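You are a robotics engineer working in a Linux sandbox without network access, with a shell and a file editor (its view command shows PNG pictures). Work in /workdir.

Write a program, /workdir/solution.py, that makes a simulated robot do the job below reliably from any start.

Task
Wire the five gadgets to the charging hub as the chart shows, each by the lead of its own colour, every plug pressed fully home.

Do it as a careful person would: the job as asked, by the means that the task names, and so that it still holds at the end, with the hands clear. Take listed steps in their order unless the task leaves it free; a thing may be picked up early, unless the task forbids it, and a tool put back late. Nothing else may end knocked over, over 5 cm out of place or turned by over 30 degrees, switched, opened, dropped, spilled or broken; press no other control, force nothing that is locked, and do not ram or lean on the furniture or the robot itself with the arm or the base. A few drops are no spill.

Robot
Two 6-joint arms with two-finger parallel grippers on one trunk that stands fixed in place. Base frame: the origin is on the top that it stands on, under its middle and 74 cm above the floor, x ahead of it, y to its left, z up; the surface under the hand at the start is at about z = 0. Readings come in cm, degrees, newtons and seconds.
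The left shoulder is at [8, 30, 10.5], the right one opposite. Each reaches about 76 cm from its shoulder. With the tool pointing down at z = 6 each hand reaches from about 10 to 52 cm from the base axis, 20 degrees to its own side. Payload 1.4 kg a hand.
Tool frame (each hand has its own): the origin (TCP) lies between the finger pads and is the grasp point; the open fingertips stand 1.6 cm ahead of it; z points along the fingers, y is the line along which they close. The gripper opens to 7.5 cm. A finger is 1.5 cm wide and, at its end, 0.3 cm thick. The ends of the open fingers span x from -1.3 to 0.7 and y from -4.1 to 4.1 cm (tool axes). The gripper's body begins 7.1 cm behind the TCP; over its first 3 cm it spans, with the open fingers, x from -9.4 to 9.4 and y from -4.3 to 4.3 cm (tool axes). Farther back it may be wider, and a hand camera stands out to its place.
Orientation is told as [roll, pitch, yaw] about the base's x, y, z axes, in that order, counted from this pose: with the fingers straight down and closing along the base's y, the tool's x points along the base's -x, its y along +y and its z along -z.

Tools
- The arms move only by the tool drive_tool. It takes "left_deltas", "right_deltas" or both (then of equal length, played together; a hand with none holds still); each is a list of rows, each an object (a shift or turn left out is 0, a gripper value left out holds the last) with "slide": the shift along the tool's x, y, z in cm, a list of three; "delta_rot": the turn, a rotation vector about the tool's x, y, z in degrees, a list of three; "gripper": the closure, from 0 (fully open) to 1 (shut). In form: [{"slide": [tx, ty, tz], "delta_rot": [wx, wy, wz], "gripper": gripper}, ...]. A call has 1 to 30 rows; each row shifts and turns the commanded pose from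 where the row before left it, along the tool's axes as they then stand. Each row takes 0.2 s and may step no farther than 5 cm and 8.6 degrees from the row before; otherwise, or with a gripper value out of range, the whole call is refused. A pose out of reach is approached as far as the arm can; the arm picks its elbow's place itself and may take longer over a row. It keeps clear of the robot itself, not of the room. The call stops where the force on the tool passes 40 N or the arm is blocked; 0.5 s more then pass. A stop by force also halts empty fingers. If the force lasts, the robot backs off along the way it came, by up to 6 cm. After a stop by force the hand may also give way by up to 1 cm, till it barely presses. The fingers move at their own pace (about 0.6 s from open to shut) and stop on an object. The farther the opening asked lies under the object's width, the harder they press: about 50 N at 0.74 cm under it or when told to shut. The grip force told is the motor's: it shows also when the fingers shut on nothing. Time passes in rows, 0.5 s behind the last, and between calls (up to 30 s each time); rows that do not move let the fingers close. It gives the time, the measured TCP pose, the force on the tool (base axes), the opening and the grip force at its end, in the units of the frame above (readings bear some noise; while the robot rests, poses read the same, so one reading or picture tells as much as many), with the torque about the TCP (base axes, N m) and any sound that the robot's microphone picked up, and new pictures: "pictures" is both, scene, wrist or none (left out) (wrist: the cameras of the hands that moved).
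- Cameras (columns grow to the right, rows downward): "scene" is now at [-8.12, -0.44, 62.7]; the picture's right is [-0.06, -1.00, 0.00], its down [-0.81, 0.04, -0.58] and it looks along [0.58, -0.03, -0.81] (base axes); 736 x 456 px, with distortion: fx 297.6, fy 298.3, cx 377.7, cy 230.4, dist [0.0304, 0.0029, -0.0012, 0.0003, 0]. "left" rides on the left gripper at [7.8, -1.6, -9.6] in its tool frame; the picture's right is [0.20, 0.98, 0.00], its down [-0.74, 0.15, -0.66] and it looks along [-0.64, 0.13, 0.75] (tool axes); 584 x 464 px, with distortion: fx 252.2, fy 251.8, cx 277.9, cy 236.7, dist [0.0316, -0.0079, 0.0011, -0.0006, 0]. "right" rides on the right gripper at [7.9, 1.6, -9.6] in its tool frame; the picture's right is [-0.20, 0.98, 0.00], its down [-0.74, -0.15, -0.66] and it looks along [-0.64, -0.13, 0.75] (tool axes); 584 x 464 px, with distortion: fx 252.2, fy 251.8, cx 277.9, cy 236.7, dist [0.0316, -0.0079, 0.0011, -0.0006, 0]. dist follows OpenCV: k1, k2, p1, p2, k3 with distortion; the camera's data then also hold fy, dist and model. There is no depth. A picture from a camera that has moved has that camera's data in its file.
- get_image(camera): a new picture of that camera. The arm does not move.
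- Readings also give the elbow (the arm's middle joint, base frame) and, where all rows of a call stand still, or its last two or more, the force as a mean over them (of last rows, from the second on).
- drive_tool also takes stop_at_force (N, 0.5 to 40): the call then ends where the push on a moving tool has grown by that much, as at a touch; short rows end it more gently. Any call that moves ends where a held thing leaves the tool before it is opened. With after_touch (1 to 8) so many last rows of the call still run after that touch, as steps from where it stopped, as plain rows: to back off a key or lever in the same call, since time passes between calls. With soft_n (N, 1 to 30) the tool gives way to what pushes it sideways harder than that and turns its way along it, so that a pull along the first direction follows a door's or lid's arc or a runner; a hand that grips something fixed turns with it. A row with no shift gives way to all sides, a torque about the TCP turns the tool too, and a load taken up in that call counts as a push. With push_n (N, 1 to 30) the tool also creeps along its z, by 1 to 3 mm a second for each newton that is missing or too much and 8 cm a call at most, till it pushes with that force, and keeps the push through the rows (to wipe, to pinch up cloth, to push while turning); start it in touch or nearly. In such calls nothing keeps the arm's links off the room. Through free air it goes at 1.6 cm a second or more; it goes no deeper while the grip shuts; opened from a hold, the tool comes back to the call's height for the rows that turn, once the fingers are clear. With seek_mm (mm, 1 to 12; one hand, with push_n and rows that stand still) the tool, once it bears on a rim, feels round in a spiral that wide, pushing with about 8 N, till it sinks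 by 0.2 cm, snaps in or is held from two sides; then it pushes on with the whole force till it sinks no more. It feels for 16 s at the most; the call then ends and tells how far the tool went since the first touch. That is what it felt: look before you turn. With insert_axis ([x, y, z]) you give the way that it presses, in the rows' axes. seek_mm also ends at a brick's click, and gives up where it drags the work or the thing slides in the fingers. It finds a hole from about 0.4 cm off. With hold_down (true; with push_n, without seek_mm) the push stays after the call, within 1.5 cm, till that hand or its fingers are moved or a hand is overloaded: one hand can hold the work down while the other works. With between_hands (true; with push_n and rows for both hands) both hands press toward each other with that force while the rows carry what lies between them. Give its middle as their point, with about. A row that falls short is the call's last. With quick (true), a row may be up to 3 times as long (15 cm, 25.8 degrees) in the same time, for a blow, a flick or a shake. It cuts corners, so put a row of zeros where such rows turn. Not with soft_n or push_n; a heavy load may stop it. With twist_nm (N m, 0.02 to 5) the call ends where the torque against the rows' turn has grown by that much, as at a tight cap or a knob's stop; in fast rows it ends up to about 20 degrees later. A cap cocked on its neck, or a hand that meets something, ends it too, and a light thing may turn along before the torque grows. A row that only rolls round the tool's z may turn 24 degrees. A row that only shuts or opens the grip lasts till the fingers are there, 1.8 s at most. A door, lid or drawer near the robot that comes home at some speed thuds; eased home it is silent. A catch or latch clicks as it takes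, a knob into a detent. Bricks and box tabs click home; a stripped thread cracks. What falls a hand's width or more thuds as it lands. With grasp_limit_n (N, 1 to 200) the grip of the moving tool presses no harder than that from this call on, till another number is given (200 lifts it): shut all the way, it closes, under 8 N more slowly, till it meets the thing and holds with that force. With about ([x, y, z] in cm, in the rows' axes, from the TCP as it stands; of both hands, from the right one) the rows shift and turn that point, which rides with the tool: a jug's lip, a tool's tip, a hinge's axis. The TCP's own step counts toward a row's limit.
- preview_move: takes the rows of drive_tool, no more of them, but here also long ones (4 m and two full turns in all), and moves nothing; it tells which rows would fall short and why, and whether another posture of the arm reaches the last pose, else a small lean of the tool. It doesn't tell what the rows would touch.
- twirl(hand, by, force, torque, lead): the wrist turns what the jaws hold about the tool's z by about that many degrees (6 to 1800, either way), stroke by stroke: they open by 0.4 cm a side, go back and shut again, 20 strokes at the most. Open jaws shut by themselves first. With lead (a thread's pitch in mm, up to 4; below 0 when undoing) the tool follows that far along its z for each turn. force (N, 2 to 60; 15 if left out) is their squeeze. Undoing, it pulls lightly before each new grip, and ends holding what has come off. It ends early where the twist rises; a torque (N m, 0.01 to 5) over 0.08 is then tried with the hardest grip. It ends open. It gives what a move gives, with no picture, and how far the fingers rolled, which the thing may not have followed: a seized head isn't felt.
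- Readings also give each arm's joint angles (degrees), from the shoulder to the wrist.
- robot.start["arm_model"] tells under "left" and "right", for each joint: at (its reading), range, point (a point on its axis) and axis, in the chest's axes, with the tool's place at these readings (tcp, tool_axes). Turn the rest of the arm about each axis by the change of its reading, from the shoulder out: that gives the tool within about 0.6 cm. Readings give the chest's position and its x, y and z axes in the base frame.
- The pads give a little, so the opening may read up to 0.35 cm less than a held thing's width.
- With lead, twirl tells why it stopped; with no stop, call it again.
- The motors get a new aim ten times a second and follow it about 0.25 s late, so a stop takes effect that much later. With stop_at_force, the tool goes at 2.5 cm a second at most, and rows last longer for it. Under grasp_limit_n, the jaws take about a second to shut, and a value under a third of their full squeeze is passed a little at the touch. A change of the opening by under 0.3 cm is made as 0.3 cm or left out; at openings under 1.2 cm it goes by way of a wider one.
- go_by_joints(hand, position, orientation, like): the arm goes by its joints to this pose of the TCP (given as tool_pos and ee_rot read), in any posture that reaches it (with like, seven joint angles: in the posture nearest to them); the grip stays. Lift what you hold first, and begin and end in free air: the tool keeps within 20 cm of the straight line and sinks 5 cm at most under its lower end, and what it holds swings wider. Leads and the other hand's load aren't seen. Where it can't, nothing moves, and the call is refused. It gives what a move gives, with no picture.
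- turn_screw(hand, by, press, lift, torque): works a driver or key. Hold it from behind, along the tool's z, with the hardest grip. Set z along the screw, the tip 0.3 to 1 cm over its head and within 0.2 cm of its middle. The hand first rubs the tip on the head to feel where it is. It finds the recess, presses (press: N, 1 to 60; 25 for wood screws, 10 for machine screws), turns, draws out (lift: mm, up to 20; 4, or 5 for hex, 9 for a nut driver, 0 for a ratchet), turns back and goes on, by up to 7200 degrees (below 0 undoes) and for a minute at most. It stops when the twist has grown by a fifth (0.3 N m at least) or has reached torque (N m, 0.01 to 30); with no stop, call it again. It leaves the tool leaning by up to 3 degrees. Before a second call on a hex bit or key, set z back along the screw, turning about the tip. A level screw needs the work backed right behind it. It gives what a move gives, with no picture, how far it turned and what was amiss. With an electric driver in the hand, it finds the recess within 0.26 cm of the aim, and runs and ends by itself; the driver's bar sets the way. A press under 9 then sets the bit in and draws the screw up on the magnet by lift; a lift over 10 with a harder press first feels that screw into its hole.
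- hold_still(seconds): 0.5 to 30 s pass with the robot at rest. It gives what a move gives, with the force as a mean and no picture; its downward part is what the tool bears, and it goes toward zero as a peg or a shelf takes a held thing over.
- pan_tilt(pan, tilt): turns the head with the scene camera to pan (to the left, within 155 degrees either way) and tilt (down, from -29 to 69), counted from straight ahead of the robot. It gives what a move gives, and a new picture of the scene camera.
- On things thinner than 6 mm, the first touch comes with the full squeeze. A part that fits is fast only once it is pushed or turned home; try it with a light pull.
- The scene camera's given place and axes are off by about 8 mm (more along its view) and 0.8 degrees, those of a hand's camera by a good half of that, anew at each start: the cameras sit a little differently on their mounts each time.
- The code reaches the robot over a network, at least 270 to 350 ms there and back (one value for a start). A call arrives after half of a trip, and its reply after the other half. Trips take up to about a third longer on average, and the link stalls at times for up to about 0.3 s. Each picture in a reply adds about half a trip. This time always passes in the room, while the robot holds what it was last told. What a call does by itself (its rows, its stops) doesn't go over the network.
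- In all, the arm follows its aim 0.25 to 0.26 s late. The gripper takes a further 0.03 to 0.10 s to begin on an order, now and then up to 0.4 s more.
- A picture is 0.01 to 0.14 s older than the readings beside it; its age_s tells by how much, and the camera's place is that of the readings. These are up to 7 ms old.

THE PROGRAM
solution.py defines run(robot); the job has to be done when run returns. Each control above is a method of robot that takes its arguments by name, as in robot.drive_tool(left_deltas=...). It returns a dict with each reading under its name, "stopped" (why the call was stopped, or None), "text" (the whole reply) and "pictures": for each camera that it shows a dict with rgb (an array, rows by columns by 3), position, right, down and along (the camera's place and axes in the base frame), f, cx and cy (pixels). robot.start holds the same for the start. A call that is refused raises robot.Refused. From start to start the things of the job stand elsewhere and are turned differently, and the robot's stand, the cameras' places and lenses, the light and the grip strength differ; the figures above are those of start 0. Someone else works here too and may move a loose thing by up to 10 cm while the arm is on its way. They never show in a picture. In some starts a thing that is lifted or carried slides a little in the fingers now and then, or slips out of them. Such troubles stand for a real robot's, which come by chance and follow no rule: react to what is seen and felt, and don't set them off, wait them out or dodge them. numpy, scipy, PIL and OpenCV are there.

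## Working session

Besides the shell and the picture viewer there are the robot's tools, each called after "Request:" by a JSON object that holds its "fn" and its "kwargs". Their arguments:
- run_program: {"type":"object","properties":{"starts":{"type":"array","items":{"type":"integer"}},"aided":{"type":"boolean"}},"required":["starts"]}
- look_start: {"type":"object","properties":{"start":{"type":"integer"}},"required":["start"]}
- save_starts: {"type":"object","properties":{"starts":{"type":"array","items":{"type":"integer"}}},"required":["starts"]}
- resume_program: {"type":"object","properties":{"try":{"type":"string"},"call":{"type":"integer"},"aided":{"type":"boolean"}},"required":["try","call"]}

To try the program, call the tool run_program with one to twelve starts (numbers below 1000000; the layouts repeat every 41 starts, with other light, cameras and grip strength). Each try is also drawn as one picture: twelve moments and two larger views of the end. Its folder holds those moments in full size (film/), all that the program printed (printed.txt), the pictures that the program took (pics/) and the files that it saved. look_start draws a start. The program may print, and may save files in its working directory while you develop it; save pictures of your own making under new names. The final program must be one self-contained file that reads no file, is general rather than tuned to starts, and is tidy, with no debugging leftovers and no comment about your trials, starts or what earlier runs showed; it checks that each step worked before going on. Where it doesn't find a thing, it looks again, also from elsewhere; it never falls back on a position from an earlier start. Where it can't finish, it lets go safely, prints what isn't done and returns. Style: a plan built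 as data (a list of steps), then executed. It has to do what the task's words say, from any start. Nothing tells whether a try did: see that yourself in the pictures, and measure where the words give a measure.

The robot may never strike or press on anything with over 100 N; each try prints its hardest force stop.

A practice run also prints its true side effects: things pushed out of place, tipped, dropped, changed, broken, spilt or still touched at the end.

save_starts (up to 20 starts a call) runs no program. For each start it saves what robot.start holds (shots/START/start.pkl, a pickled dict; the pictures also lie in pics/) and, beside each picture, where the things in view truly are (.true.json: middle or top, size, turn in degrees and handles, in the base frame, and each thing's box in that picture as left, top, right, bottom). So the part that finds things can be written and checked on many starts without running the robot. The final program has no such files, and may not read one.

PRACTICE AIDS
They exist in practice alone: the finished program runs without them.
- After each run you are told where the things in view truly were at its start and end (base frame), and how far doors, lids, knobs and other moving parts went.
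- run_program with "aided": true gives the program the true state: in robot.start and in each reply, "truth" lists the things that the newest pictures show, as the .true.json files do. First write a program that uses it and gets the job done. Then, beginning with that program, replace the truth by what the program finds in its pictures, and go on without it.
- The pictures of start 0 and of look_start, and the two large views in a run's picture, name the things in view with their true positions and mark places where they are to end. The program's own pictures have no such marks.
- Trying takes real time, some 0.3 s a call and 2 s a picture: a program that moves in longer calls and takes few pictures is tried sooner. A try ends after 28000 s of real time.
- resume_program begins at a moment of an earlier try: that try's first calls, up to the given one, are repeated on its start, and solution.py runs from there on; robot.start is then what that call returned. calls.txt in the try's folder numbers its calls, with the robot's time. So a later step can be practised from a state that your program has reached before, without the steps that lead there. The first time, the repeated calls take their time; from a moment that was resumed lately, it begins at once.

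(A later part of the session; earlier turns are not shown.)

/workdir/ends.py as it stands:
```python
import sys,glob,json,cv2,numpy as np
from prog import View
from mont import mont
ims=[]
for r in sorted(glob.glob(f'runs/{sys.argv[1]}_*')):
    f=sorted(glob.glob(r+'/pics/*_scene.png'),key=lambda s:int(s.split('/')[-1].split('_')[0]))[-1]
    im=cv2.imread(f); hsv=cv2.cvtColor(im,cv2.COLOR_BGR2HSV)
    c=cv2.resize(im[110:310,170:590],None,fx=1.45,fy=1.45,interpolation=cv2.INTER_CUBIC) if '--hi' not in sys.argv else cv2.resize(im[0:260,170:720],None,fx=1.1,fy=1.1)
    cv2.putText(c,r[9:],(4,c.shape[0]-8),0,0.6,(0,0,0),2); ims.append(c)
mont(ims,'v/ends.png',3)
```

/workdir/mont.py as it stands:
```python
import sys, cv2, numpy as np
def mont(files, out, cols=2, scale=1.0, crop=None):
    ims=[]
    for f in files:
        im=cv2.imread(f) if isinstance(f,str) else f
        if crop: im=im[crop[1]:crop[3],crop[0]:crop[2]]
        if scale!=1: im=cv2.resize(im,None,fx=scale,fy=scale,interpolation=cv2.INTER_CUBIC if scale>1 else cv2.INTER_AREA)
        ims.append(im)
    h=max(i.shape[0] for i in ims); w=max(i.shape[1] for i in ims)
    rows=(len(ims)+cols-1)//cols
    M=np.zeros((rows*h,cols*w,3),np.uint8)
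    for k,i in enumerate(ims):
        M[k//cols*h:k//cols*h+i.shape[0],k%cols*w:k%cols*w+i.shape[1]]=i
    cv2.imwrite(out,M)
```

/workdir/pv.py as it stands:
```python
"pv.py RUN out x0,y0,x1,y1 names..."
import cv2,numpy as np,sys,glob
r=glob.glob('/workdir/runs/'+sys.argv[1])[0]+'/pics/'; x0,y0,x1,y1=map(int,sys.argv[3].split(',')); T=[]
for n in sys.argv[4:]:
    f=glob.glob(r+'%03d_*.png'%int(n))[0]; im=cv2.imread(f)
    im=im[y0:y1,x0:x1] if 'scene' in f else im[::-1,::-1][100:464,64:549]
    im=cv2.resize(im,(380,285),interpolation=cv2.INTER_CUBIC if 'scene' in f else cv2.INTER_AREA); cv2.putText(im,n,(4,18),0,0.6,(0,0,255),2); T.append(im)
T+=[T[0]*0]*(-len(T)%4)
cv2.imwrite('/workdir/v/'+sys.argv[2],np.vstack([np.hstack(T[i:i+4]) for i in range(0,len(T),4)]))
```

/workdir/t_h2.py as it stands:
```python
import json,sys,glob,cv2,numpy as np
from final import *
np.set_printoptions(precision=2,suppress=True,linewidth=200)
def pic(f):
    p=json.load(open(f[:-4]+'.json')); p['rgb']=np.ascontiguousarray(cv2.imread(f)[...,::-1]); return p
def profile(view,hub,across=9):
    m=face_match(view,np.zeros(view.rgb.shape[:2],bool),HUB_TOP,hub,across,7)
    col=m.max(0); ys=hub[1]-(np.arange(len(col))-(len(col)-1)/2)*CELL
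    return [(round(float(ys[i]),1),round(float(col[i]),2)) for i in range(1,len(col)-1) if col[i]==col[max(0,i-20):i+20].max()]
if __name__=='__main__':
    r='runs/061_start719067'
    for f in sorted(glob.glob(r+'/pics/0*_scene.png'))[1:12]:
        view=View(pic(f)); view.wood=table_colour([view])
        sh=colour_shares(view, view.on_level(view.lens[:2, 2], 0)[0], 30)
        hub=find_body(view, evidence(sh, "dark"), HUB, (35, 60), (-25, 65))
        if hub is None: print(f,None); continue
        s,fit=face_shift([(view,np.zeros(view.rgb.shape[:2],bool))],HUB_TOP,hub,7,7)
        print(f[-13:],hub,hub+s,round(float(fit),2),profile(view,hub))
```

Request:
{"fn": "run_program", "kwargs": {"starts": [94443,63668,800913,616020,740578,760631,195719,342579,683447,773423]}}

```text
start 94443: the program ran to its end; ended at 1224 s after 479 calls; force stops 0; side effects: none; picture: runs/068_start94443/film.png
truly, at the start (base frame, cm): red lead middle [26.8, 24.7, 0.2]; red wide plug middle [22.6, 36.5, 0.5], turned 29.0 degrees; red small plug middle [26.4, 38.6, 0.6], turned 29.0 degrees; blue lead middle [31.3, 13.3, 0.2]; blue wide plug middle [31.4, 23.4, 0.5], turned -13.0 degrees; blue small plug middle [35.7, 22.3, 0.5], turned -13.0 degrees; white lead middle [29.0, -11.1, 0.2]; white wide plug middle [25.3, -1.7, 0.5], turned 9.0 degrees; white small plug middle [29.7, -1.1, 0.5], turned 9.0 degrees; yellow lead middle [21.2, -26.4, 0.2]; yellow wide plug middle [15.5, -13.5, 0.5], turned 15.0 degrees; yellow small plug middle [19.7, -12.4, 0.6], turned 15.0 degrees; green lead middle [33.4, -27.2, 0.3]; green wide plug middle [30.0, -12.6, 0.6], turned 4.0 degrees; green small plug middle [34.4, -12.2, 0.5], turned 5.0 degrees; pocket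 radio middle [46.2, 33.4, 4.3], turned -86.0 degrees
truly, at the end (base frame, cm): red lead middle [34.0, 19.3, 2.3]; red wide plug middle [42.0, 4.5, 2.8], turned -91.0 degrees; red small plug middle [44.2, 33.3, 2.8], turned -89.0 degrees; blue lead middle [33.3, 15.0, 1.6]; blue wide plug middle [42.0, 11.7, 2.8], turned -91.0 degrees; blue small plug middle [41.5, 20.6, 2.8], turned -88.0 degrees; white lead middle [33.3, -8.3, 1.6]; white wide plug middle [42.0, -2.7, 2.9], turned -90.0 degrees; white small plug middle [43.5, -12.6, 2.8], turned -91.0 degrees; yellow lead middle [31.1, -8.1, 1.3]; yellow wide plug middle [42.0, 8.1, 2.8], turned -90.0 degrees; yellow small plug middle [41.9, -24.2, 2.8], turned -90.0 degrees; green lead middle [30.8, -17.5, 1.0]; green wide plug middle [42.0, 0.8, 2.8], turned -88.0 degrees; green small plug middle [41.2, -36.0, 2.8], turned -91.0 degrees
All five gadgets are wired to the hub.

start 63668: the program ran to its end; ended at 1128 s after 444 calls; force stops 0; side effects: none; picture: runs/068_start63668/film.png
truly, at the start (base frame, cm): red lead middle [25.9, 26.8, 0.4]; red small plug middle [25.3, 40.2, 0.6], turned 13.0 degrees; blue lead middle [23.9, 21.0, 0.2]; blue wide plug middle [23.0, 31.0, 0.5], turned -7.0 degrees; blue small plug middle [27.4, 30.4, 0.5], turned -8.0 degrees; white lead middle [33.7, -9.2, 0.5]; white wide plug middle [34.1, -2.2, 0.5], turned 24.0 degrees; white small plug middle [38.2, -0.6, 0.5], turned 24.0 degrees; yellow lead middle [23.6, -30.8, 0.2]; yellow wide plug middle [19.4, -17.3, 0.5], turned 8.0 degrees; yellow small plug middle [23.8, -16.7, 0.6], turned 8.0 degrees; green lead middle [32.7, -29.1, 0.2]; green wide plug middle [29.2, -14.4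, 0.5], turned 5.0 degrees; green small plug middle [33.6, -14.2, 0.5], turned 5.0 degrees; pocket radio middle [43.2, 33.6, 4.3], turned -70.0 degrees; battery pack middle [43.3, 20.3, 6.9], turned -101.0 degrees
truly, at the end (base frame, cm): red lead middle [34.1, 18.5, 2.4]; red wide plug middle [42.0, 4.5, 2.8], turned -91.0 degrees; red small plug middle [44.2, 33.0, 2.8], turned -89.0 degrees; blue lead middle [33.1, 16.2, 2.1]; blue wide plug middle [42.0, 11.7, 2.8], turned -90.0 degrees; blue small plug middle [41.5, 21.0, 2.8], turned -90.0 degrees; white lead middle [34.5, -4.2, 1.3]; white wide plug middle [42.0, -2.7, 2.9], turned -90.0 degrees; white small plug middle [43.5, -11.7, 2.8], turned -90.0 degrees; yellow lead middle [30.7, -7.5, 1.3]; yellow wide plug middle [42.0, 8.1, 2.8], turned -90.0 degrees; yellow small plug middle [42.0, -22.9, 2.8], turned -90.0 degrees; green lead middle [30.3, -17.1, 1.1]; green wide plug middle [42.0, 0.9, 2.8], turned -90.0 degrees; green small plug middle [41.2, -35.0, 2.8], turned -91.0 degrees
All five gadgets are wired to the hub.

start 800913: the program ran to its end; ended at 1316 s after 508 calls; force stops 0; side effects: none; picture: runs/068_start800913/film.png
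truly, at the start (base frame, cm): red lead middle [16.0, 14.0, 0.2]; red wide plug middle [15.0, 27.5, 0.5], turned -5.0 degrees; red small plug middle [19.3, 27.2, 0.6], turned -5.0 degrees; blue lead middle [29.7, 17.9, 0.2]; blue wide plug middle [30.4, 28.0, 0.5], turned -17.0 degrees; blue small plug middle [34.6, 26.6, 0.5], turned -17.0 degrees; white lead middle [29.2, -12.4, 0.2]; white wide plug middle [23.9, -3.8, 0.5], turned 19.0 degrees; white small plug middle [28.1, -2.5, 0.5], turned 19.0 degrees; yellow lead middle [23.2, -41.4, 0.3]; yellow wide plug middle [22.5, -27.4, 0.5], turned -6.0 degrees; yellow small plug middle [26.9, -27.8, 0.6], turned -6.0 degrees; green lead middle [35.7, -19.6, 0.2]; green wide plug middle [34.9, -6.2, 0.5], turned 21.0 degrees; green small plug middle [39.0, -4.7, 0.5], turned 21.0 degrees; pocket radio middle [45.6, 21.2, 4.3], turned -74.0 degrees
truly, at the end (base frame, cm): red lead middle [34.0, 9.6, 3.1]; red wide plug middle [42.0, -0.5, 2.9], turned -90.0 degrees; red small plug middle [44.2, 25.0, 2.8], turned -89.0 degrees; blue lead middle [33.1, 10.7, 1.4]; blue wide plug middle [41.9, 6.8, 2.8], turned -93.0 degrees; blue small plug middle [41.5, 15.5, 2.8], turned -88.0 degrees; white lead middle [33.3, -13.0, 1.6]; white wide plug middle [42.0, -7.7, 2.9], turned -90.0 degrees; white small plug middle [43.5, -16.7, 2.8], turned -90.0 degrees; yellow lead middle [30.7, -12.5, 1.4]; yellow wide plug middle [41.9, 3.1, 2.9], turned -90.0 degrees; yellow small plug middle [42.0, -28.0, 2.8], turned -91.0 degrees; green lead middle [30.3, -20.7, 1.3]; green wide plug middle [42.0, -4.2, 2.8], turned -88.0 degrees; green small plug middle [41.2, -39.7, 2.8], turned -91.0 degrees
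All five gadgets are wired to the hub.

start 616020: the program ran to its end; ended at 1193 s after 474 calls; force stops 0; side effects: none; picture: runs/068_start616020/film.png
truly, at the start (base frame, cm): red lead middle [25.9, 26.8, 0.4]; red small plug middle [25.3, 40.2, 0.6], turned 13.0 degrees; blue lead middle [23.9, 21.0, 0.2]; blue wide plug middle [23.0, 31.0, 0.5], turned -7.0 degrees; blue small plug middle [27.4, 30.4, 0.5], turned -8.0 degrees; white lead middle [33.7, -9.2, 0.5]; white wide plug middle [34.1, -2.2, 0.5], turned 24.0 degrees; white small plug middle [38.2, -0.6, 0.5], turned 24.0 degrees; yellow lead middle [23.6, -30.8, 0.2]; yellow wide plug middle [19.4, -17.3, 0.5], turned 8.0 degrees; yellow small plug middle [23.8, -16.7, 0.6], turned 8.0 degrees; green lead middle [32.7, -29.1, 0.2]; green wide plug middle [29.2, -14.4, 0.5], turned 5.0 degrees; green small plug middle [33.6, -14.2, 0.5], turned 5.0 degrees; pocket radio middle [43.2, 33.6, 4.3], turned -70.0 degrees; battery pack middle [43.3, 20.3, 6.9], turned -101.0 degrees
truly, at the end (base frame, cm): red lead middle [35.7, 19.1, 2.1]; red wide plug middle [42.0, 4.5, 2.8], turned -90.0 degrees; red small plug middle [44.2, 33.0, 2.8], turned -89.0 degrees; blue lead middle [33.2, 15.9, 1.5]; blue wide plug middle [42.0, 11.7, 2.8], turned -90.0 degrees; blue small plug middle [41.5, 20.9, 2.8], turned -89.0 degrees; white lead middle [34.4, -4.3, 1.2]; white wide plug middle [42.0, -2.7, 2.8], turned -90.0 degrees; white small plug middle [43.5, -11.7, 2.8], turned -90.0 degrees; yellow lead middle [30.7, -7.7, 1.6]; yellow wide plug middle [42.0, 8.1, 2.8], turned -89.0 degrees; yellow small plug middle [42.0, -23.0, 2.8], turned -90.0 degrees; green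 lead middle [30.4, -17.0, 1.0]; green wide plug middle [42.0, 0.9, 2.8], turned -88.0 degrees; green small plug middle [41.2, -35.1, 2.8], turned -90.0 degrees
All five gadgets are wired to the hub.

start 740578: the program ran to its end; ended at 1237 s after 470 calls; force stops 0; side effects: none; picture: runs/068_start740578/film.png
truly, at the start (base frame, cm): red lead middle [25.9, 26.8, 0.4]; red small plug middle [25.3, 40.2, 0.6], turned 13.0 degrees; blue lead middle [23.9, 21.0, 0.2]; blue wide plug middle [23.0, 31.0, 0.5], turned -7.0 degrees; blue small plug middle [27.4, 30.4, 0.5], turned -8.0 degrees; white lead middle [33.7, -9.2, 0.5]; white wide plug middle [34.1, -2.2, 0.5], turned 24.0 degrees; white small plug middle [38.2, -0.6, 0.5], turned 24.0 degrees; yellow lead middle [23.6, -30.8, 0.2]; yellow wide plug middle [19.4, -17.3, 0.5], turned 8.0 degrees; yellow small plug middle [23.8, -16.7, 0.6], turned 8.0 degrees; green lead middle [32.7, -29.1, 0.2]; green wide plug middle [29.2, -14.4, 0.5], turned 5.0 degrees; green small plug middle [33.6, -14.2, 0.5], turned 5.0 degrees; pocket radio middle [43.2, 33.6, 4.3], turned -70.0 degrees; battery pack middle [43.3, 20.3, 6.9], turned -101.0 degrees
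truly, at the end (base frame, cm): red lead middle [35.8, 19.2, 2.0]; red wide plug middle [42.0, 4.5, 2.8], turned -90.0 degrees; red small plug middle [44.2, 33.0, 2.8], turned -89.0 degrees; blue lead middle [33.2, 16.0, 1.5]; blue wide plug middle [42.0, 11.7, 2.8], turned -91.0 degrees; blue small plug middle [41.5, 21.1, 2.8], turned -89.0 degrees; white lead middle [34.6, -3.8, 1.3]; white wide plug middle [42.0, -2.7, 2.9], turned -90.0 degrees; white small plug middle [43.5, -11.3, 2.8], turned -89.0 degrees; yellow lead middle [30.7, -7.6, 1.2]; yellow wide plug middle [42.0, 8.1, 2.8], turned -89.0 degrees; yellow small plug middle [42.0, -22.9, 2.8], turned -90.0 degrees; green lead middle [30.3, -16.9, 1.0]; green wide plug middle [42.0, 0.9, 2.8], turned -89.0 degrees; green small plug middle [41.2, -34.7, 2.8], turned -90.0 degrees
All five gadgets are wired to the hub.

start 760631: the program ran to its end; ended at 1294 s after 499 calls; force stops 0; side effects: none; picture: runs/068_start760631/film.png
truly, at the start (base frame, cm): red lead middle [24.9, 13.1, 0.2]; red wide plug middle [22.4, 26.0, 0.5], turned -32.0 degrees; red small plug middle [26.1, 23.7, 0.6], turned -32.0 degrees; blue lead middle [32.6, 22.5, 0.2]; blue wide plug middle [29.7, 32.2, 0.5], turned 4.0 degrees; blue small plug middle [34.1, 32.4, 0.5], turned 4.0 degrees; white lead middle [25.4, 1.4, 0.2]; white wide plug middle [17.6, 7.9, 0.5], turned 37.0 degrees; white small plug middle [21.2, 10.5, 0.5], turned 37.0 degrees; yellow lead middle [21.2, -18.6, 0.2]; yellow wide plug middle [17.6, -5.0, 0.5], turned 6.0 degrees; yellow small plug middle [21.9, -4.5, 0.6], turned 6.0 degrees; green lead middle [34.6, -14.3, 0.2]; green wide plug middle [37.9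, -1.1, 0.5], turned -8.0 degrees; green small plug middle [42.2, -1.9, 0.5], turned -8.0 degrees; pocket radio middle [43.3, 32.3, 4.3], turned -116.0 degrees
truly, at the end (base frame, cm): red lead middle [40.7, 14.4, 2.7]; red wide plug middle [42.0, 4.5, 2.8], turned -90.0 degrees; red small plug middle [44.2, 33.2, 2.8], turned -90.0 degrees; blue lead middle [33.0, 15.0, 1.5]; blue wide plug middle [42.0, 11.7, 2.8], turned -90.0 degrees; blue small plug middle [41.5, 19.8, 2.8], turned -88.0 degrees; white lead middle [34.0, -5.8, 1.9]; white wide plug middle [42.0, -2.7, 2.9], turned -90.0 degrees; white small plug middle [43.5, -11.8, 2.8], turned -91.0 degrees; yellow lead middle [30.9, -7.7, 1.2]; yellow wide plug middle [42.0, 8.2, 2.8], turned -92.0 degrees; yellow small plug middle [42.0, -23.2, 2.8], turned -91.0 degrees; green lead middle [31.2, -15.0, 0.9]; green wide plug middle [42.0, 0.9, 2.8], turned -89.0 degrees; green small plug middle [41.2, -35.3, 2.8], turned -91.0 degrees
All five gadgets are wired to the hub.

start 195719: the program ran to its end; ended at 1096 s after 419 calls; force stops 0; side effects: none; picture: runs/068_start195719/film.png
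truly, at the start (base frame, cm): red lead middle [19.7, 26.5, 0.2]; blue lead middle [34.9, 31.1, 0.2]; blue wide plug middle [30.5, 38.7, 0.5], turned 39.0 degrees; blue small plug middle [34.0, 41.3, 0.5], turned 39.0 degrees; white lead middle [26.2, 0.5, 0.3]; white wide plug middle [30.2, 7.5, 0.5], turned -13.0 degrees; white small plug middle [34.5, 6.3, 0.5], turned -13.0 degrees; yellow lead middle [20.1, -8.7, 0.2]; yellow wide plug middle [12.2, 2.9, 0.5], turned 26.0 degrees; yellow small plug middle [16.1, 4.8, 0.6], turned 26.0 degrees; green lead middle [29.8, -16.3, 0.2]; green wide plug middle [27.9, -1.4, 0.5], turned -1.0 degrees; green small plug middle [32.3, -1.6, 0.5], turned -1.0 degrees; battery pack middle [41.8, 29.0, 6.9], turned -60.0 degrees; mosquito trap middle [45.3, -24.4, 6.8], turned -91.0 degrees; emergency lantern middle [44.6, -14.1, 7.5], turned -89.0 degrees
truly, at the end (base frame, cm): red lead middle [34.2, 28.8, 2.2]; red wide plug middle [42.0, 14.5, 2.9], turned -90.0 degrees; red small plug middle [44.2, 42.4, 2.8], turned -89.0 degrees; blue lead middle [33.1, 25.4, 1.6]; blue wide plug middle [42.0, 21.7, 2.8], turned -90.0 degrees; blue small plug middle [41.5, 30.6, 2.8], turned -89.0 degrees; white lead middle [33.9, 4.1, 1.3]; white wide plug middle [42.0, 7.3, 2.8], turned -90.0 degrees; white small plug middle [43.5, -2.1, 2.8], turned -90.0 degrees; yellow lead middle [31.0, 1.9, 1.2]; yellow wide plug middle [42.0, 18.1, 2.7], turned -90.0 degrees; yellow small plug middle [42.0, -14.1, 2.8], turned -90.0 degrees; green lead middle [30.2, -6.6, 1.1]; green wide plug middle [42.0, 10.9, 2.8], turned -90.0 degrees; green small plug middle [41.2, -24.3, 2.8], turned -91.0 degrees
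All five gadgets are wired to the hub.

start 342579: the program ran to its end; ended at 1242 s after 474 calls; force stops 0; side effects: none; picture: runs/068_start342579/film.png
truly, at the start (base frame, cm): red lead middle [19.0, 6.6, 0.2]; red wide plug middle [9.2, 16.0, 0.5], turned 37.0 degrees; red small plug middle [12.7, 18.7, 0.6], turned 37.0 degrees; blue lead middle [29.6, 2.9, 0.2]; blue wide plug middle [27.5, 12.8, 0.5], turned -1.0 degrees; blue small plug middle [31.9, 12.6, 0.5], turned -1.0 degrees; white lead middle [23.0, -19.1, 0.2]; white wide plug middle [16.9, -11.2, 0.5], turned 27.0 degrees; white small plug middle [20.7, -9.3, 0.5], turned 23.0 degrees; yellow lead middle [16.0, -43.8, 0.3]; yellow wide plug middle [19.0, -29.5, 0.5], turned -23.0 degrees; yellow small plug middle [23.7, -32.5, 0.6], turned -18.0 degrees; green lead middle [25.2, -27.8, 0.3]; green wide plug middle [29.0, -13.2, 0.5], turned -24.0 degrees; green small plug middle [33.1, -15.0, 0.5], turned -22.0 degrees; wifi router middle [42.8, -19.8, 7.3], turned -91.0 degrees
truly, at the end (base frame, cm): red lead middle [33.9, 8.9, 2.2]; red wide plug middle [42.0, -5.5, 2.8], turned -91.0 degrees; red small plug middle [44.2, 22.4, 2.8], turned -90.0 degrees; blue lead middle [33.2, 5.3, 1.7]; blue wide plug middle [42.0, 1.7, 2.9], turned -91.0 degrees; blue small plug middle [41.5, 10.5, 2.8], turned -89.0 degrees; white lead middle [33.3, -18.2, 1.6]; white wide plug middle [42.0, -12.7, 2.8], turned -90.0 degrees; white small plug middle [43.5, -22.5, 2.8], turned -91.0 degrees; yellow lead middle [30.7, -17.5, 1.2]; yellow wide plug middle [42.0, -1.9, 2.8], turned -89.0 degrees; yellow small plug middle [42.0, -32.6, 2.8], turned -90.0 degrees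; green lead middle [30.1, -26.8, 1.1]; green wide plug middle [42.0, -9.1, 2.8], turned -89.0 degrees; green small plug middle [41.2, -44.6, 2.8], turned -91.0 degrees
All five gadgets are wired to the hub.

start 683447: the program ran to its end; ended at 3952 s after 1159 calls; force stops 1, the hardest at 49 N; side effects: gadget trap tipped; hub lead green is still touched; picture: runs/068_start683447/film.png
truly, at the start (base frame, cm): red lead middle [24.3, 20.4, 0.2]; red wide plug middle [23.9, 33.9, 0.5], turned -8.0 degrees; red small plug middle [28.3, 33.4, 0.6], turned -8.0 degrees; blue lead middle [37.9, 10.2, 0.2]; blue wide plug middle [32.5, 18.7, 0.5], turned 20.0 degrees; blue small plug middle [36.7, 20.1, 0.5], turned 20.0 degrees; white lead middle [21.1, -19.0, 0.2]; white wide plug middle [21.5, -8.9, 0.5], turned -15.0 degrees; white small plug middle [25.7, -10.2, 0.5], turned -15.0 degrees; yellow lead middle [27.4, -27.4, 0.3]; yellow wide plug middle [30.2, -14.3, 0.5], turned -10.0 degrees; yellow small plug middle [34.6, -15.0, 0.6], turned -10.0 degrees; green lead middle [32.0, -36.4, 0.2]; green wide plug middle [29.3, -21.8, 0.5], turned 7.0 degrees; green small plug middle [33.7, -21.4, 0.5], turned 7.0 degrees; pocket radio middle [44.7, 29.7, 4.3], turned -82.0 degrees
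truly, at the end (base frame, cm): red lead middle [35.1, 12.9, 2.1]; red wide plug middle [42.0, -0.5, 2.9], turned -90.0 degrees; red small plug middle [44.2, 29.9, 2.8], turned -90.0 degrees; blue lead middle [33.1, 10.3, 1.6]; blue wide plug middle [42.0, 6.7, 2.9], turned -90.0 degrees; blue small plug middle [41.5, 15.4, 2.8], turned -89.0 degrees; white lead middle [32.3, -5.2, 1.8]; white wide plug middle [42.0, -7.7, 2.8], turned -90.0 degrees; white small plug middle [38.3, -11.5, 0.7], turned -63.0 degrees; yellow lead middle [28.5, 2.0, 1.1]; yellow wide plug middle [42.0, 3.1, 2.8], turned 90.0 degrees; yellow small plug middle [38.5, -7.2, 0.6], turned 24.0 degrees; green lead middle [4.1, -14.4, 0.9]; green wide plug middle [8.9, -9.3, 0.5], turned -85.0 degrees; green small plug middle [21.7, -6.2, 0.5], turned -48.0 degrees
e hub.
Could not plug the green lead into port 4: the fingers have not closed on the green cord alone.
Could not plug the green lead into port 4: no hand can get at the green plug for the hub.
Could not plug the green lead into port 4: no hand can get at the green plug for the hub.
Could not stand the gadgets against the rail: the gadgets do not stand against the rail.
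Could not stand the gadgets against the rail: the gadgets do not stand against the rail.
Could not stand the gadgets against the rail: the gadgets do not stand against the rail.
Could not stand the gadgets against the rail: the gadgets do not stand against the rail.
Could not plug the white lead into the wifi router: no arm gets at the gadget's socket for the white lead.
Could not plug the white lead into the wifi router: no arm gets at the gadget's socket for the white lead.
Could not plug the white lead into the wifi router: no arm gets at the gadget's socket for the white lead.
Could not plug the white lead into the wifi router: no arm gets at the gadget's socket for the white lead.
Could not plug the yellow lead into the emergency lantern: no arm gets at the gadget's socket for the yellow lead.
Could not plug the yellow lead into the emergency lantern: no arm gets at the gadget's socket for the yellow lead.
Could not plug the yellow lead into the emergency lantern: no arm gets at the gadget's socket for the yellow lead.
Could not plug the yellow lead into the emergency lantern: no arm gets at the gadget's socket for the yellow lead.
Could not plug the green lead into the mosquito trap: no arm gets at the gadget's socket for the green lead.
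Could not plug the green lead into the mosquito trap: no arm gets at the gadget's socket for the green lead.
Could not plug the green lead into the mosquito trap: no arm gets at the gadget's socket for the green lead.
Could not plug the green lead into the mosquito trap: no arm gets at the gadget's socket for the green lead.
Could not plug the green lead into port 4: no hand can get at the green plug for the hub.
Could not plug the green lead into port 4: no hand can get at the green plug for the hub.
Could not plug the green lead into port 4: no hand can get at the green plug for the hub.
Could not plug the green lead into port 4: no hand can get at the green plug for the hub.
Not done: plug the white lead into the wifi router; plug the yellow lead into the emergency lantern; plug the green lead into the mosquito trap; plug the green lead into port 4

start 773423: the program ran to its end; ended at 1101 s after 414 calls; force stops 0; side effects: none; picture: runs/068_start773423/film.png
truly, at the start (base frame, cm): red lead middle [24.9, 13.1, 0.2]; red wide plug middle [22.4, 26.0, 0.5], turned -32.0 degrees; red small plug middle [26.1, 23.7, 0.6], turned -32.0 degrees; blue lead middle [32.6, 22.5, 0.2]; blue wide plug middle [29.7, 32.2, 0.5], turned 4.0 degrees; blue small plug middle [34.1, 32.4, 0.5], turned 4.0 degrees; white lead middle [25.4, 1.4, 0.2]; white wide plug middle [17.6, 7.9, 0.5], turned 37.0 degrees; white small plug middle [21.2, 10.5, 0.5], turned 37.0 degrees; yellow lead middle [21.2, -18.6, 0.2]; yellow wide plug middle [17.6, -5.0, 0.5], turned 6.0 degrees; yellow small plug middle [21.9, -4.5, 0.6], turned 6.0 degrees; green lead middle [34.6, -14.3, 0.2]; green wide plug middle [37.9, -1.1, 0.5], turned -8.0 degrees; green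 small plug middle [42.2, -1.9, 0.5], turned -8.0 degrees; pocket radio middle [43.3, 32.3, 4.3], turned -116.0 degrees
truly, at the end (base frame, cm): red lead middle [35.9, 15.2, 1.8]; red wide plug middle [42.0, 4.5, 2.8], turned -90.0 degrees; red small plug middle [44.1, 33.1, 2.8], turned -90.0 degrees; blue lead middle [33.0, 15.0, 1.5]; blue wide plug middle [42.0, 11.7, 2.8], turned -90.0 degrees; blue small plug middle [41.5, 19.8, 2.8], turned -88.0 degrees; white lead middle [33.3, -8.3, 1.6]; white wide plug middle [42.0, -2.7, 2.8], turned -90.0 degrees; white small plug middle [43.5, -12.3, 2.8], turned -90.0 degrees; yellow lead middle [30.7, -7.4, 1.3]; yellow wide plug middle [42.0, 8.1, 2.8], turned -89.0 degrees; yellow small plug middle [42.0, -23.1, 2.8], turned -91.0 degrees; green lead middle [31.2, -15.7, 1.0]; green wide plug middle [42.0, 0.9, 2.8], turned -89.0 degrees; green small plug middle [41.2, -35.3, 2.8], turned -91.0 degrees
All five gadgets are wired to the hub.
```

```bash
cd /workdir; python3 ends.py 068; for d in runs/068_start*; do echo $d $(grep -c snap $d/calls.txt) "thud:" $(grep -ci thud $d/calls.txt); grep -i "thud\|left the\|leaves\|slid\|blocked\|force" $d/calls.txt | cut -c1-200 | head -8; done; cat seq.py | head -40
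```

```text
runs/068_start195719 0 thud: 0
runs/068_start342579 0 thud: 0
runs/068_start616020 0 thud: 0
runs/068_start63668 0 thud: 0
runs/068_start683447 0 thud: 0
runs/068_start740578 0 thud: 0
runs/068_start760631 0 thud: 0
runs/068_start773423 0 thud: 0
runs/068_start800913 0 thud: 0
runs/068_start94443 0 thud: 0
"seq.py RUN [from to]: pictures of an unlogged run with their calls and hand poses"
import pickle,re,sys
from t_h2 import *
r=glob.glob('runs/'+sys.argv[1])[0]; s=pickle.load(open('shots/719067/start.pkl','rb'))
a,b=map(int,sys.argv[2:4]) if len(sys.argv)>2 else (56,9999)
fs=sorted(glob.glob(r+'/pics/*.png'),key=lambda f:int(re.findall(r'pics/(\d+)',f)[0]))[3:]
C=[l.split() for l in open(r+'/calls.txt')]; P=[int(c[0]) for c in C if c[3]=='pan_tilt']+[len(C)]; k=-1
M={h:ArmModel(h,s) for h in SIDE}
for f in fs:
    n,c=re.findall(r'(\d+)_(\w+).png',f)[-1]; n=int(n); k+=c=='scene'
    if not a<=n<=b: continue
    if c=='scene': print(f'\nS{n} #{P[k]} {float(C[P[k]-1][1]):.0f}s',*([[round(float(C[j][1])-float(C[j-1][1]),1) for j in range(P[k],P[k+1])]] if len(sys.argv)>4 else []),end=': ')
    else:
        v=View(pic(f)); m=M[c]; axes=v.axes@m.mount[1].T; pos=v.position-axes@m.mount[0]
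        print(f'{c[0]}{n}',*pos.round(0).astype(int),f'h{round(bearing(axes[:,2]))} t{round(tilt_of(axes))}',end=' | ')
```

View /workdir/v/ends.png

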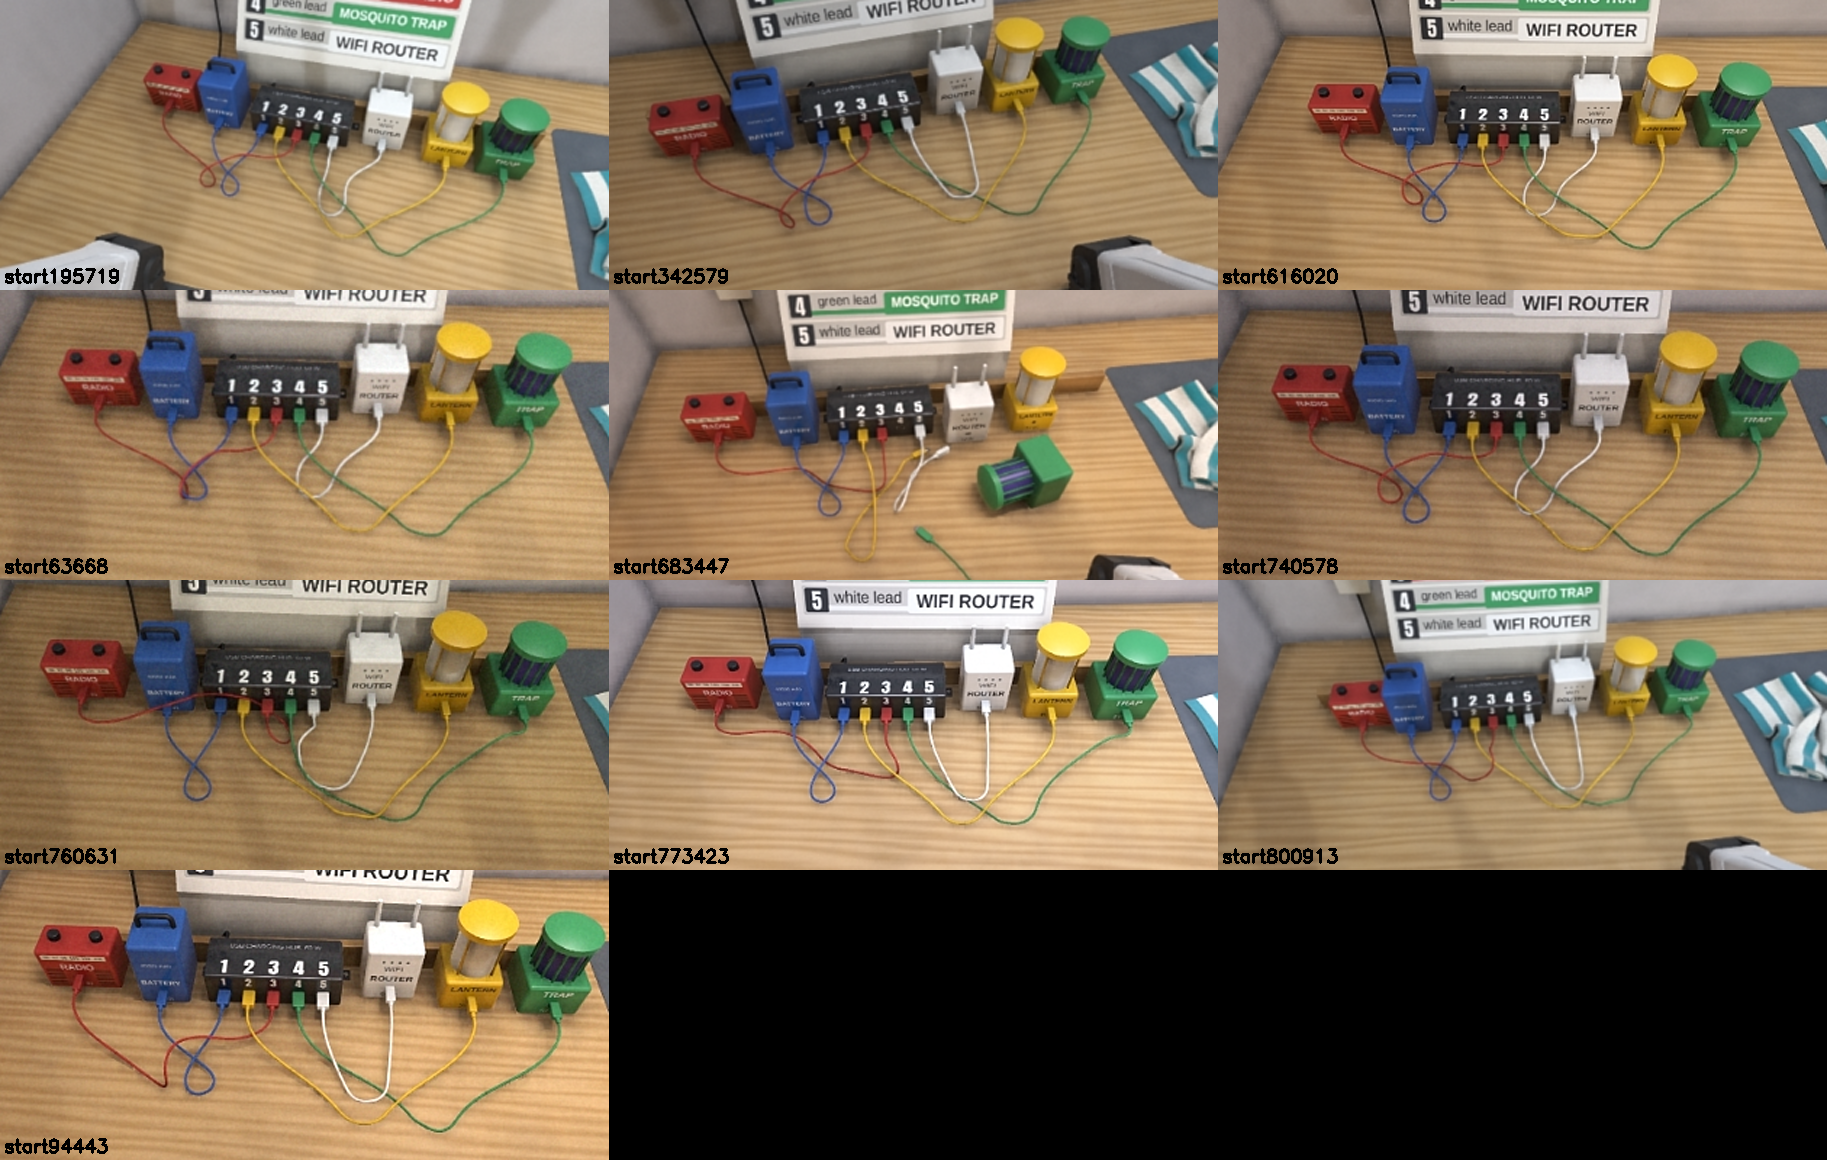

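View /workdir/runs/068_start683447/film.png

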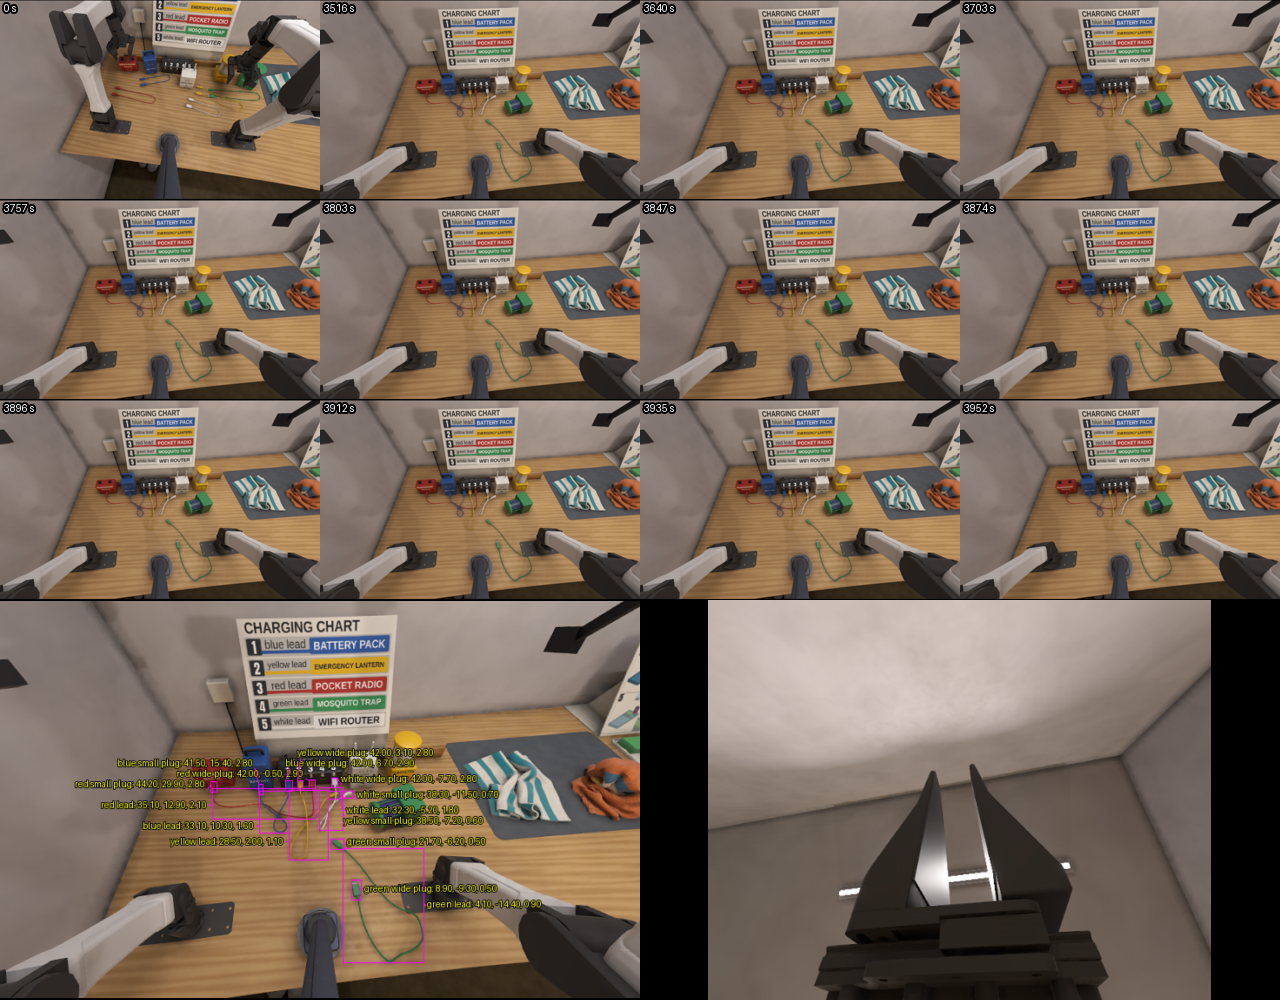

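```bash
cd /workdir && head -20 runs/068_start683447/printed.txt; timeout 120 python3 seq.py 068_start683447 50 150 t | cut -c1-420; for d in runs/068_start*; do echo $d $(wc -l < $d/printed.txt); done; cat parts/p7_gadgets.py | sed -n 90,269p
```

```text
Could not stand the gadgets against the rail: the mosquito trap has slipped.
Could not stand the gadgets against the rail: the fingers have not closed on the yellow cord alone.
Could not stand the gadgets against the rail: the mosquito trap is no longer where it was.
Could not stand the gadgets against the rail: the mosquito trap was missed.
Could not plug the green lead into the mosquito trap: no hand can get at the green plug for the gadget.
Could not plug the green lead into the mosquito trap: no hand can get at the green plug for the gadget.
Could not plug the green lead into the mosquito trap: no hand can get at the green plug for the gadget.
Could not plug the green lead into the mosquito trap: no hand can get at the green plug for the gadget.
Could not plug the green lead into port 4: no hand can get at the green plug for the hub.
Could not plug the green lead into port 4: no hand can get at the green plug for the hub.
Could not plug the green lead into port 4: no hand can get at the green plug for the hub.
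Could not plug the green lead into port 4: the right arm stopped: stopped in row 3 (right hand): the held thing left the tool; the commanded pose is now the measured one.
Could not plug the yellow lead into the emergency lantern: no arm gets at the gadget's socket for the yellow lead.
Could not plug the yellow lead into the emergency lantern: no arm gets at the gadget's socket for the yellow lead.
Could not plug the yellow lead into the emergency lantern: no arm gets at the gadget's socket for the yellow lead.
Could not plug the yellow lead into the emergency lantern: no arm gets at the gadget's socket for the yellow lead.
Could not plug the yellow lead into port 2: the fingers have not closed on the yellow plug alone.
Could not plug the yellow lead into port 2: the yellow plug lies otherwise than it seemed.
Could not plug the yellow lead into port 2: the fingers have not closed on the yellow plug alone.
Could not plug the yellow lead into the emergency lantern: no arm gets at the gadget's socket for the yellow lead.
r50 28 -9 31 h59 t48 | 
S56 #43 104s [7.3]: 
S57 #44 111s [8.0, 2.3, 1.5, 3.3, 4.6, 1.6, 2.1, 1.0, 2.9, 2.9, 2.3, 1.6, 2.8, 4.2, 1.7, 2.0, 1.1, 2.9, 1.3]: l60 36 29 9 h0 t47 | r71 35 -28 8 h-2 t43 | 
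S81 #63 162s [9.4, 2.3, 1.8, 1.0, 1.0, 1.7, 1.7, 2.2, 1.5, 1.4, 2.7, 6.0, 1.2, 1.1, 2.0, 1.5, 1.2, 2.1, 1.6, 2.0, 3.8, 1.5, 2.2, 1.0, 3.0, 1.3]: l84 39 14 16 h18 t65 | l102 37 15 9 h-1 t46 | 
S112 #89 220s [9.1, 5.3, 1.9, 1.0, 1.1, 1.6, 1.7, 1.9, 1.2, 1.0, 2.7, 2.6, 1.7, 1.6, 2.5, 1.0, 2.9, 1.3]: r114 35 -39 10 h-20 t63 | 
S132 #107 262s [8.6, 3.8, 2.5, 1.1, 1.0, 1.6, 1.0, 1.2, 1.0, 1.1, 1.6, 3.5, 1.0, 2.8, 1.3]: r134 32 -24 10 h46 t5 | 
S149 #122 295s [9.2, 3.6, 2.2, 1.0, 1.0, 1.7, 2.2, 2.4, 1.4, 1.3, 2.4, 2.3, 1.2, 1.8, 2.3, 1.7, 1.2, 4.5, 1.6, 5.3, 5.4, 1.6, 2.5, 1.0, 2.8, 1.4]: 
runs/068_start195719 1
runs/068_start342579 1
runs/068_start616020 1
runs/068_start63668 1
runs/068_start683447 72
runs/068_start740578 1
runs/068_start760631 1
runs/068_start773423 1
runs/068_start800913 1
runs/068_start94443 1
def plan_carry(station, colour, goal):
    """How a gadget can be carried to a goal: the arm, the hold, its thickness, the first and last pose and the path.  Or None."""
    pose, body, room = station.gadgets[colour], GADGETS[colour], station.room(without=[colour])
    for (hold, thickness), arm in itertools.product(gadget_holds(colour), station.arms):
        opening = min(OPENING, thickness + 3)
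        taken, put = tool_at(pose, hold), tool_at(goal, hold)
        if not arm.reaches([drawn_back(taken, 3), taken, put, backed_off(put, 3.5)], room, 0.3, opening):
            continue
        ends = [way_out(arm, tool_at(place, hold), replace(room, boxes=(*room.boxes, box_round(body, place))), opening)
                for place in (pose, goal)]
        if all(ends):
            points = (outline_points(body, (0, 0, 0), (0, 5.8, min(body.height, 12))) - hold[0]) @ hold[1]
            loaded = replace(room, load=tuple(np.c_[points, np.zeros(len(points))]))
            path = arm.level_route(tool_at(pose, hold, LIFT), tool_at(goal, hold, LIFT), loaded, thickness, (0, RAIL_HEIGHT))
            if path:
                return arm, hold, thickness, *ends, path
    return None


def check_gadget(station, arm, colour):
    """Makes sure with the hand's camera that a gadget still stands there; gives its place as seen."""
    pose = station.gadgets[colour]
    view, hidden = arm.look()
    others = [(HUB, station.hub), *((GADGETS[name], place) for name, place in station.gadgets.items())]
    nearer = [body_hull(body, place) for body, place in others if distance(place, view.position) < distance(pose, view.position) - 3]
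    hidden = hidden | covered(view, nearer + [rail_solid(station.hub, 1.0)] * bool(pose[0] > rail_x(station.hub)))
    values = evidence(colour_shares(view, pose, 20), colour) * ~hidden
    outline, solids = Outline(view, values), GADGETS[colour].solids
    if colour == "white" and view.position[2] > 14:  # in the shade, a white side takes on the table's colour
        solids = [top_of(solid) for solid in solids]
    seen = (covered(view, [placed(solid, pose) for solid in solids]) & ~hidden).sum() + 1
    place, share = best_fit(lambda p: sum(outline.total(placed(solid, (*p, pose[2]))) for solid in solids) / seen
                            - 0.05 * distance(p, pose) ** 2, pose[:2], (0.7, 0.7))
    note("check_gadget", colour, place - pose[:2], round(share, 2), seen)  #DEV
    if seen < 500 or share > 0.25 and distance(place, pose) < 1.8:
        return np.array([*place, pose[2]])
    if was_missed(station, GADGETS[colour].name, pose):  # the head has looked again and still sees it there
        return pose
    station.misses.append((GADGETS[colour].name, pose))
    raise Trouble(f"the {GADGETS[colour].name} is no longer where it was")


def put_down(arm, put, after, opening):
    """Sets a gadget down, backs off and feels whether the hand is empty.  A lid may jam between the open fingers."""
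    for _ in range(3):
        arm.move(*put, push=(0 * UP, FINGER_HEEL), step=0.6)
        arm.open(opening)
        arm.move(put[0] - 0.4 * UP, put[1], push=(0 * UP, FINGER_HEEL), step=0.6)
        arm.move(*backed_off(put, 3.5), step=0.8)
        arm.move(*after, step=2.0)
        arm.shut(opening - 1)
        if not arm.squeezes:
            return
    raise Trouble(f"a gadget sticks in the {arm.hand} hand")


def carry_gadget(station, colour, goal, arm, hold, thickness, before, after, path):
    pose, opening = station.gadgets[colour], min(OPENING, thickness + 3)
    taken = tool_at(pose, hold)
    arm.travel(arm.model.joints(*before), station.room(), opening=opening, look=True)
    seen = check_gadget(station, arm, colour)
    if colour not in station.measured:
        across = taken[1][:, 1]
        taken = taken[0] + across * ((seen - pose) @ across), taken[1]
    arm.settle(*drawn_back(taken, 3), within=0.15, step=1.5)
    arm.move(*taken, step=1.0)
    arm.shut()
    note("gadget width", arm.opening, arm.pose[0] - taken[0])  #DEV
    if abs(arm.opening - thickness) > 0.6:
        raise Trouble(f"the {GADGETS[colour].name} was missed")
    middle = (5 * UP - hold[0]) @ hold[1]
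    weight = 3.0
    for _ in range(3):
        arm.move(taken[0] + LIFT * UP, taken[1], push=(weight * UP, middle), step=1.0)
        weight = np.clip(arm.exerted(UP, middle), 0, 14)
        note("weight", weight, arm.pose[0] - taken[0])  #DEV
    arm.follow(path, push=(weight * UP, middle), step=1.5)
    if arm.opening < thickness - 0.6:
        raise Trouble(f"the {GADGETS[colour].name} has slipped")
    station.gadgets[colour], station.pushes[colour] = goal, 0
    put_down(arm, tool_at(goal, hold), after, opening)


def pushing_pose(x, y, rise=0.0):
    """The tool's pose with the front of its fingertips at this place."""
    axes = aim(0, PUSH_TILT)
    return np.array([x, y, 2.7 + rise]) - axes @ FINGER_FRONT, axes


def plan_push(station, colour, slot, leeway):
    """An arm that can push a gadget straight back into its slot, and the place to begin at, or None."""
    pose, body = station.gadgets[colour], GADGETS[colour]
    if abs(squared_y(body, pose) - slot[1]) > 0.4 * leeway ** 2 or abs(pose[2]) > 18 * leeway or pose[0] > slot[0] + 1:
        return None
    if min(room_for(station, colour, place) for place in np.linspace(pose, slot, 6)) < -0.3 * leeway ** 2:
        return None
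    start = np.array([body_hull(body, pose)[:, 0].min() - 2, face_middle(body, pose)[1]])
    poses = [pushing_pose(*start - [1, 0], 5), *(pushing_pose(*place) for place in np.linspace(start, face_middle(body, slot)[:2], 4))]
    for arm in sorted(station.arms, key=lambda arm: distance(arm_base(arm.hand), slot)):
        if arm.reaches(poses, station.room(without=[colour]), 0.1, 4.5):
            return arm, start
    return None


def push_gadget(station, colour, slot, arm, start):
    """Pushes a gadget with two fingertips till its back lies flat against the rail."""
    body = GADGETS[colour]
    x, y, _ = face_middle(body, slot)
    arm.travel(arm.model.joints(*pushing_pose(*start - [1, 0], 5)), station.room(), opening=min(body.width - 2.8, 6.5), look=True)
    check_gadget(station, arm, colour)
    arm.move(*pushing_pose(*start))
    arm.move(*pushing_pose(x, y), push=(0 * UP, FINGER_FRONT), step=0.7)
    arm.move(*pushing_pose(x, y), push=(9 * along(0), FINGER_FRONT), step=0.5, still=1)
    note("pushed", arm.pose[0] - pushing_pose(x, y)[0], arm.exerted(along(0), FINGER_FRONT))  #DEV
    station.gadgets[colour] = slot
    station.pushes[colour] += 1
    arm.follow(arm.straight(pushing_pose(x - 4, y, 1)) + [arm.model.joints(*pushing_pose(x - 5, y, 4))])


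def astray(station, places):
    """The gadgets that are not in their slots.  One that has its plug counts only if it stands well out from the rail."""
    return [colour for colour, place in places.items() if not stands_at(station, colour, place)
            and ((colour, "gadget") not in station.plugged or station.gadgets[colour][0] < place[0] - 4)]


def next_push(station, places, leeway=1.0):
    """A gadget that can be pushed into its slot, the slot and the plan.  Or None."""
    for colour in astray(station, places):
        plan = plan_push(station, colour, places[colour], leeway)
        if plan:
            return colour, places[colour], *plan
    return None


def next_carry(station, places):
    """A gadget that can be set down before its slot, the nearer the better, that goal and the plan.  Or None.

    One that is lifted over the rail hangs askew, so it rather comes down well away from the rail and from its neighbour.
    """
    choices = [(colour, (-3, 3 * np.sign(places[colour][1] - station.hub[1]), heading)) for heading in (0, -12, 12)
               for colour in astray(station, places) if station.gadgets[colour][0] > rail_x(station.hub)]
    choices += [(colour, (-gap, 0, 0)) for gap in (1, 4, 11, 15) for colour in astray(station, places)]
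    for colour, offset in choices:
        pose, goal = station.gadgets[colour], places[colour] + offset
        in_line = abs(squared_y(GADGETS[colour], pose) - goal[1]) < 0.4 and abs(pose[2]) < 4
        if room_for(station, colour, goal) > 0.2 and not (in_line and goal[0] - 5 < pose[0] < places[colour][0] + 1):
            plan = plan_carry(station, colour, goal)
            if plan:
                return colour, goal, *plan
    return None


def stand_gadgets(station, colours):
    """Stands gadgets square against the rail, so that the rail takes the push of their plugs."""
    clearings, moves = 0, dict.fromkeys(GADGETS, 0)
    while max(moves.values()) < 6:
        survey_plugs(station)
        places = {colour: place for colour, place in slots(station).items() if colour in colours}
        note("slots", places)  #DEV
        if not astray(station, places):
            return
        push = next_push(station, places)
        carry = None if push else next_carry(station, places)
        if carry:
            colour, goal = carry[:2]
            if clearings < 4 and clear_way(station, [box_round(GADGETS[colour], place) for place in (goal, places[colour])]):
                clearings += 1
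                continue
            note("CARRY", colour, station.gadgets[colour], goal, carry[2].hand, carry[3][1][:, 2])  #DEV
            carry_gadget(station, *carry)
            moves[colour] += 1
        push = push or next_push(station, places, 1.0 if carry else 2.2)
        if not (push or carry):
            break
        while push:
            note("PUSH", push[0], station.gadgets[push[0]], push[1], push[2].hand)  #DEV
            push_gadget(station, *push)
            moves[push[0]] += 1
            push = next_push(station, places)
    raise Trouble("the gadgets do not stand against the rail")
```

```bash
cd /workdir && ls runs/068_start683447/pics | grep scene | sort -n | sed -n 1,40p | tr '\n' ' '; python3 pv.py 068_start683447 a.png 300,90,660,320 $(ls runs/068_start683447/pics | grep scene.png | sed 's/_.*//' | sort -n | awk '$1>=112' | head -12)
```

```text
000_scene.json 000_scene.png 009_scene.json 009_scene.png 010_scene.json 010_scene.png 011_scene.json 011_scene.png 012_scene.json 012_scene.png 013_scene.json 013_scene.png 014_scene.json 014_scene.png 056_scene.json 056_scene.png 057_scene.json 057_scene.png 081_scene.json 081_scene.png 112_scene.json 112_scene.png 132_scene.json 132_scene.png 149_scene.json 149_scene.png 178_scene.json 178_scene.png 195_scene.json 195_scene.png 202_scene.json 202_scene.png 217_scene.json 217_scene.png 218_scene.json 218_scene.png 226_scene.json 226_scene.png 227_scene.json 227_scene.png 
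```

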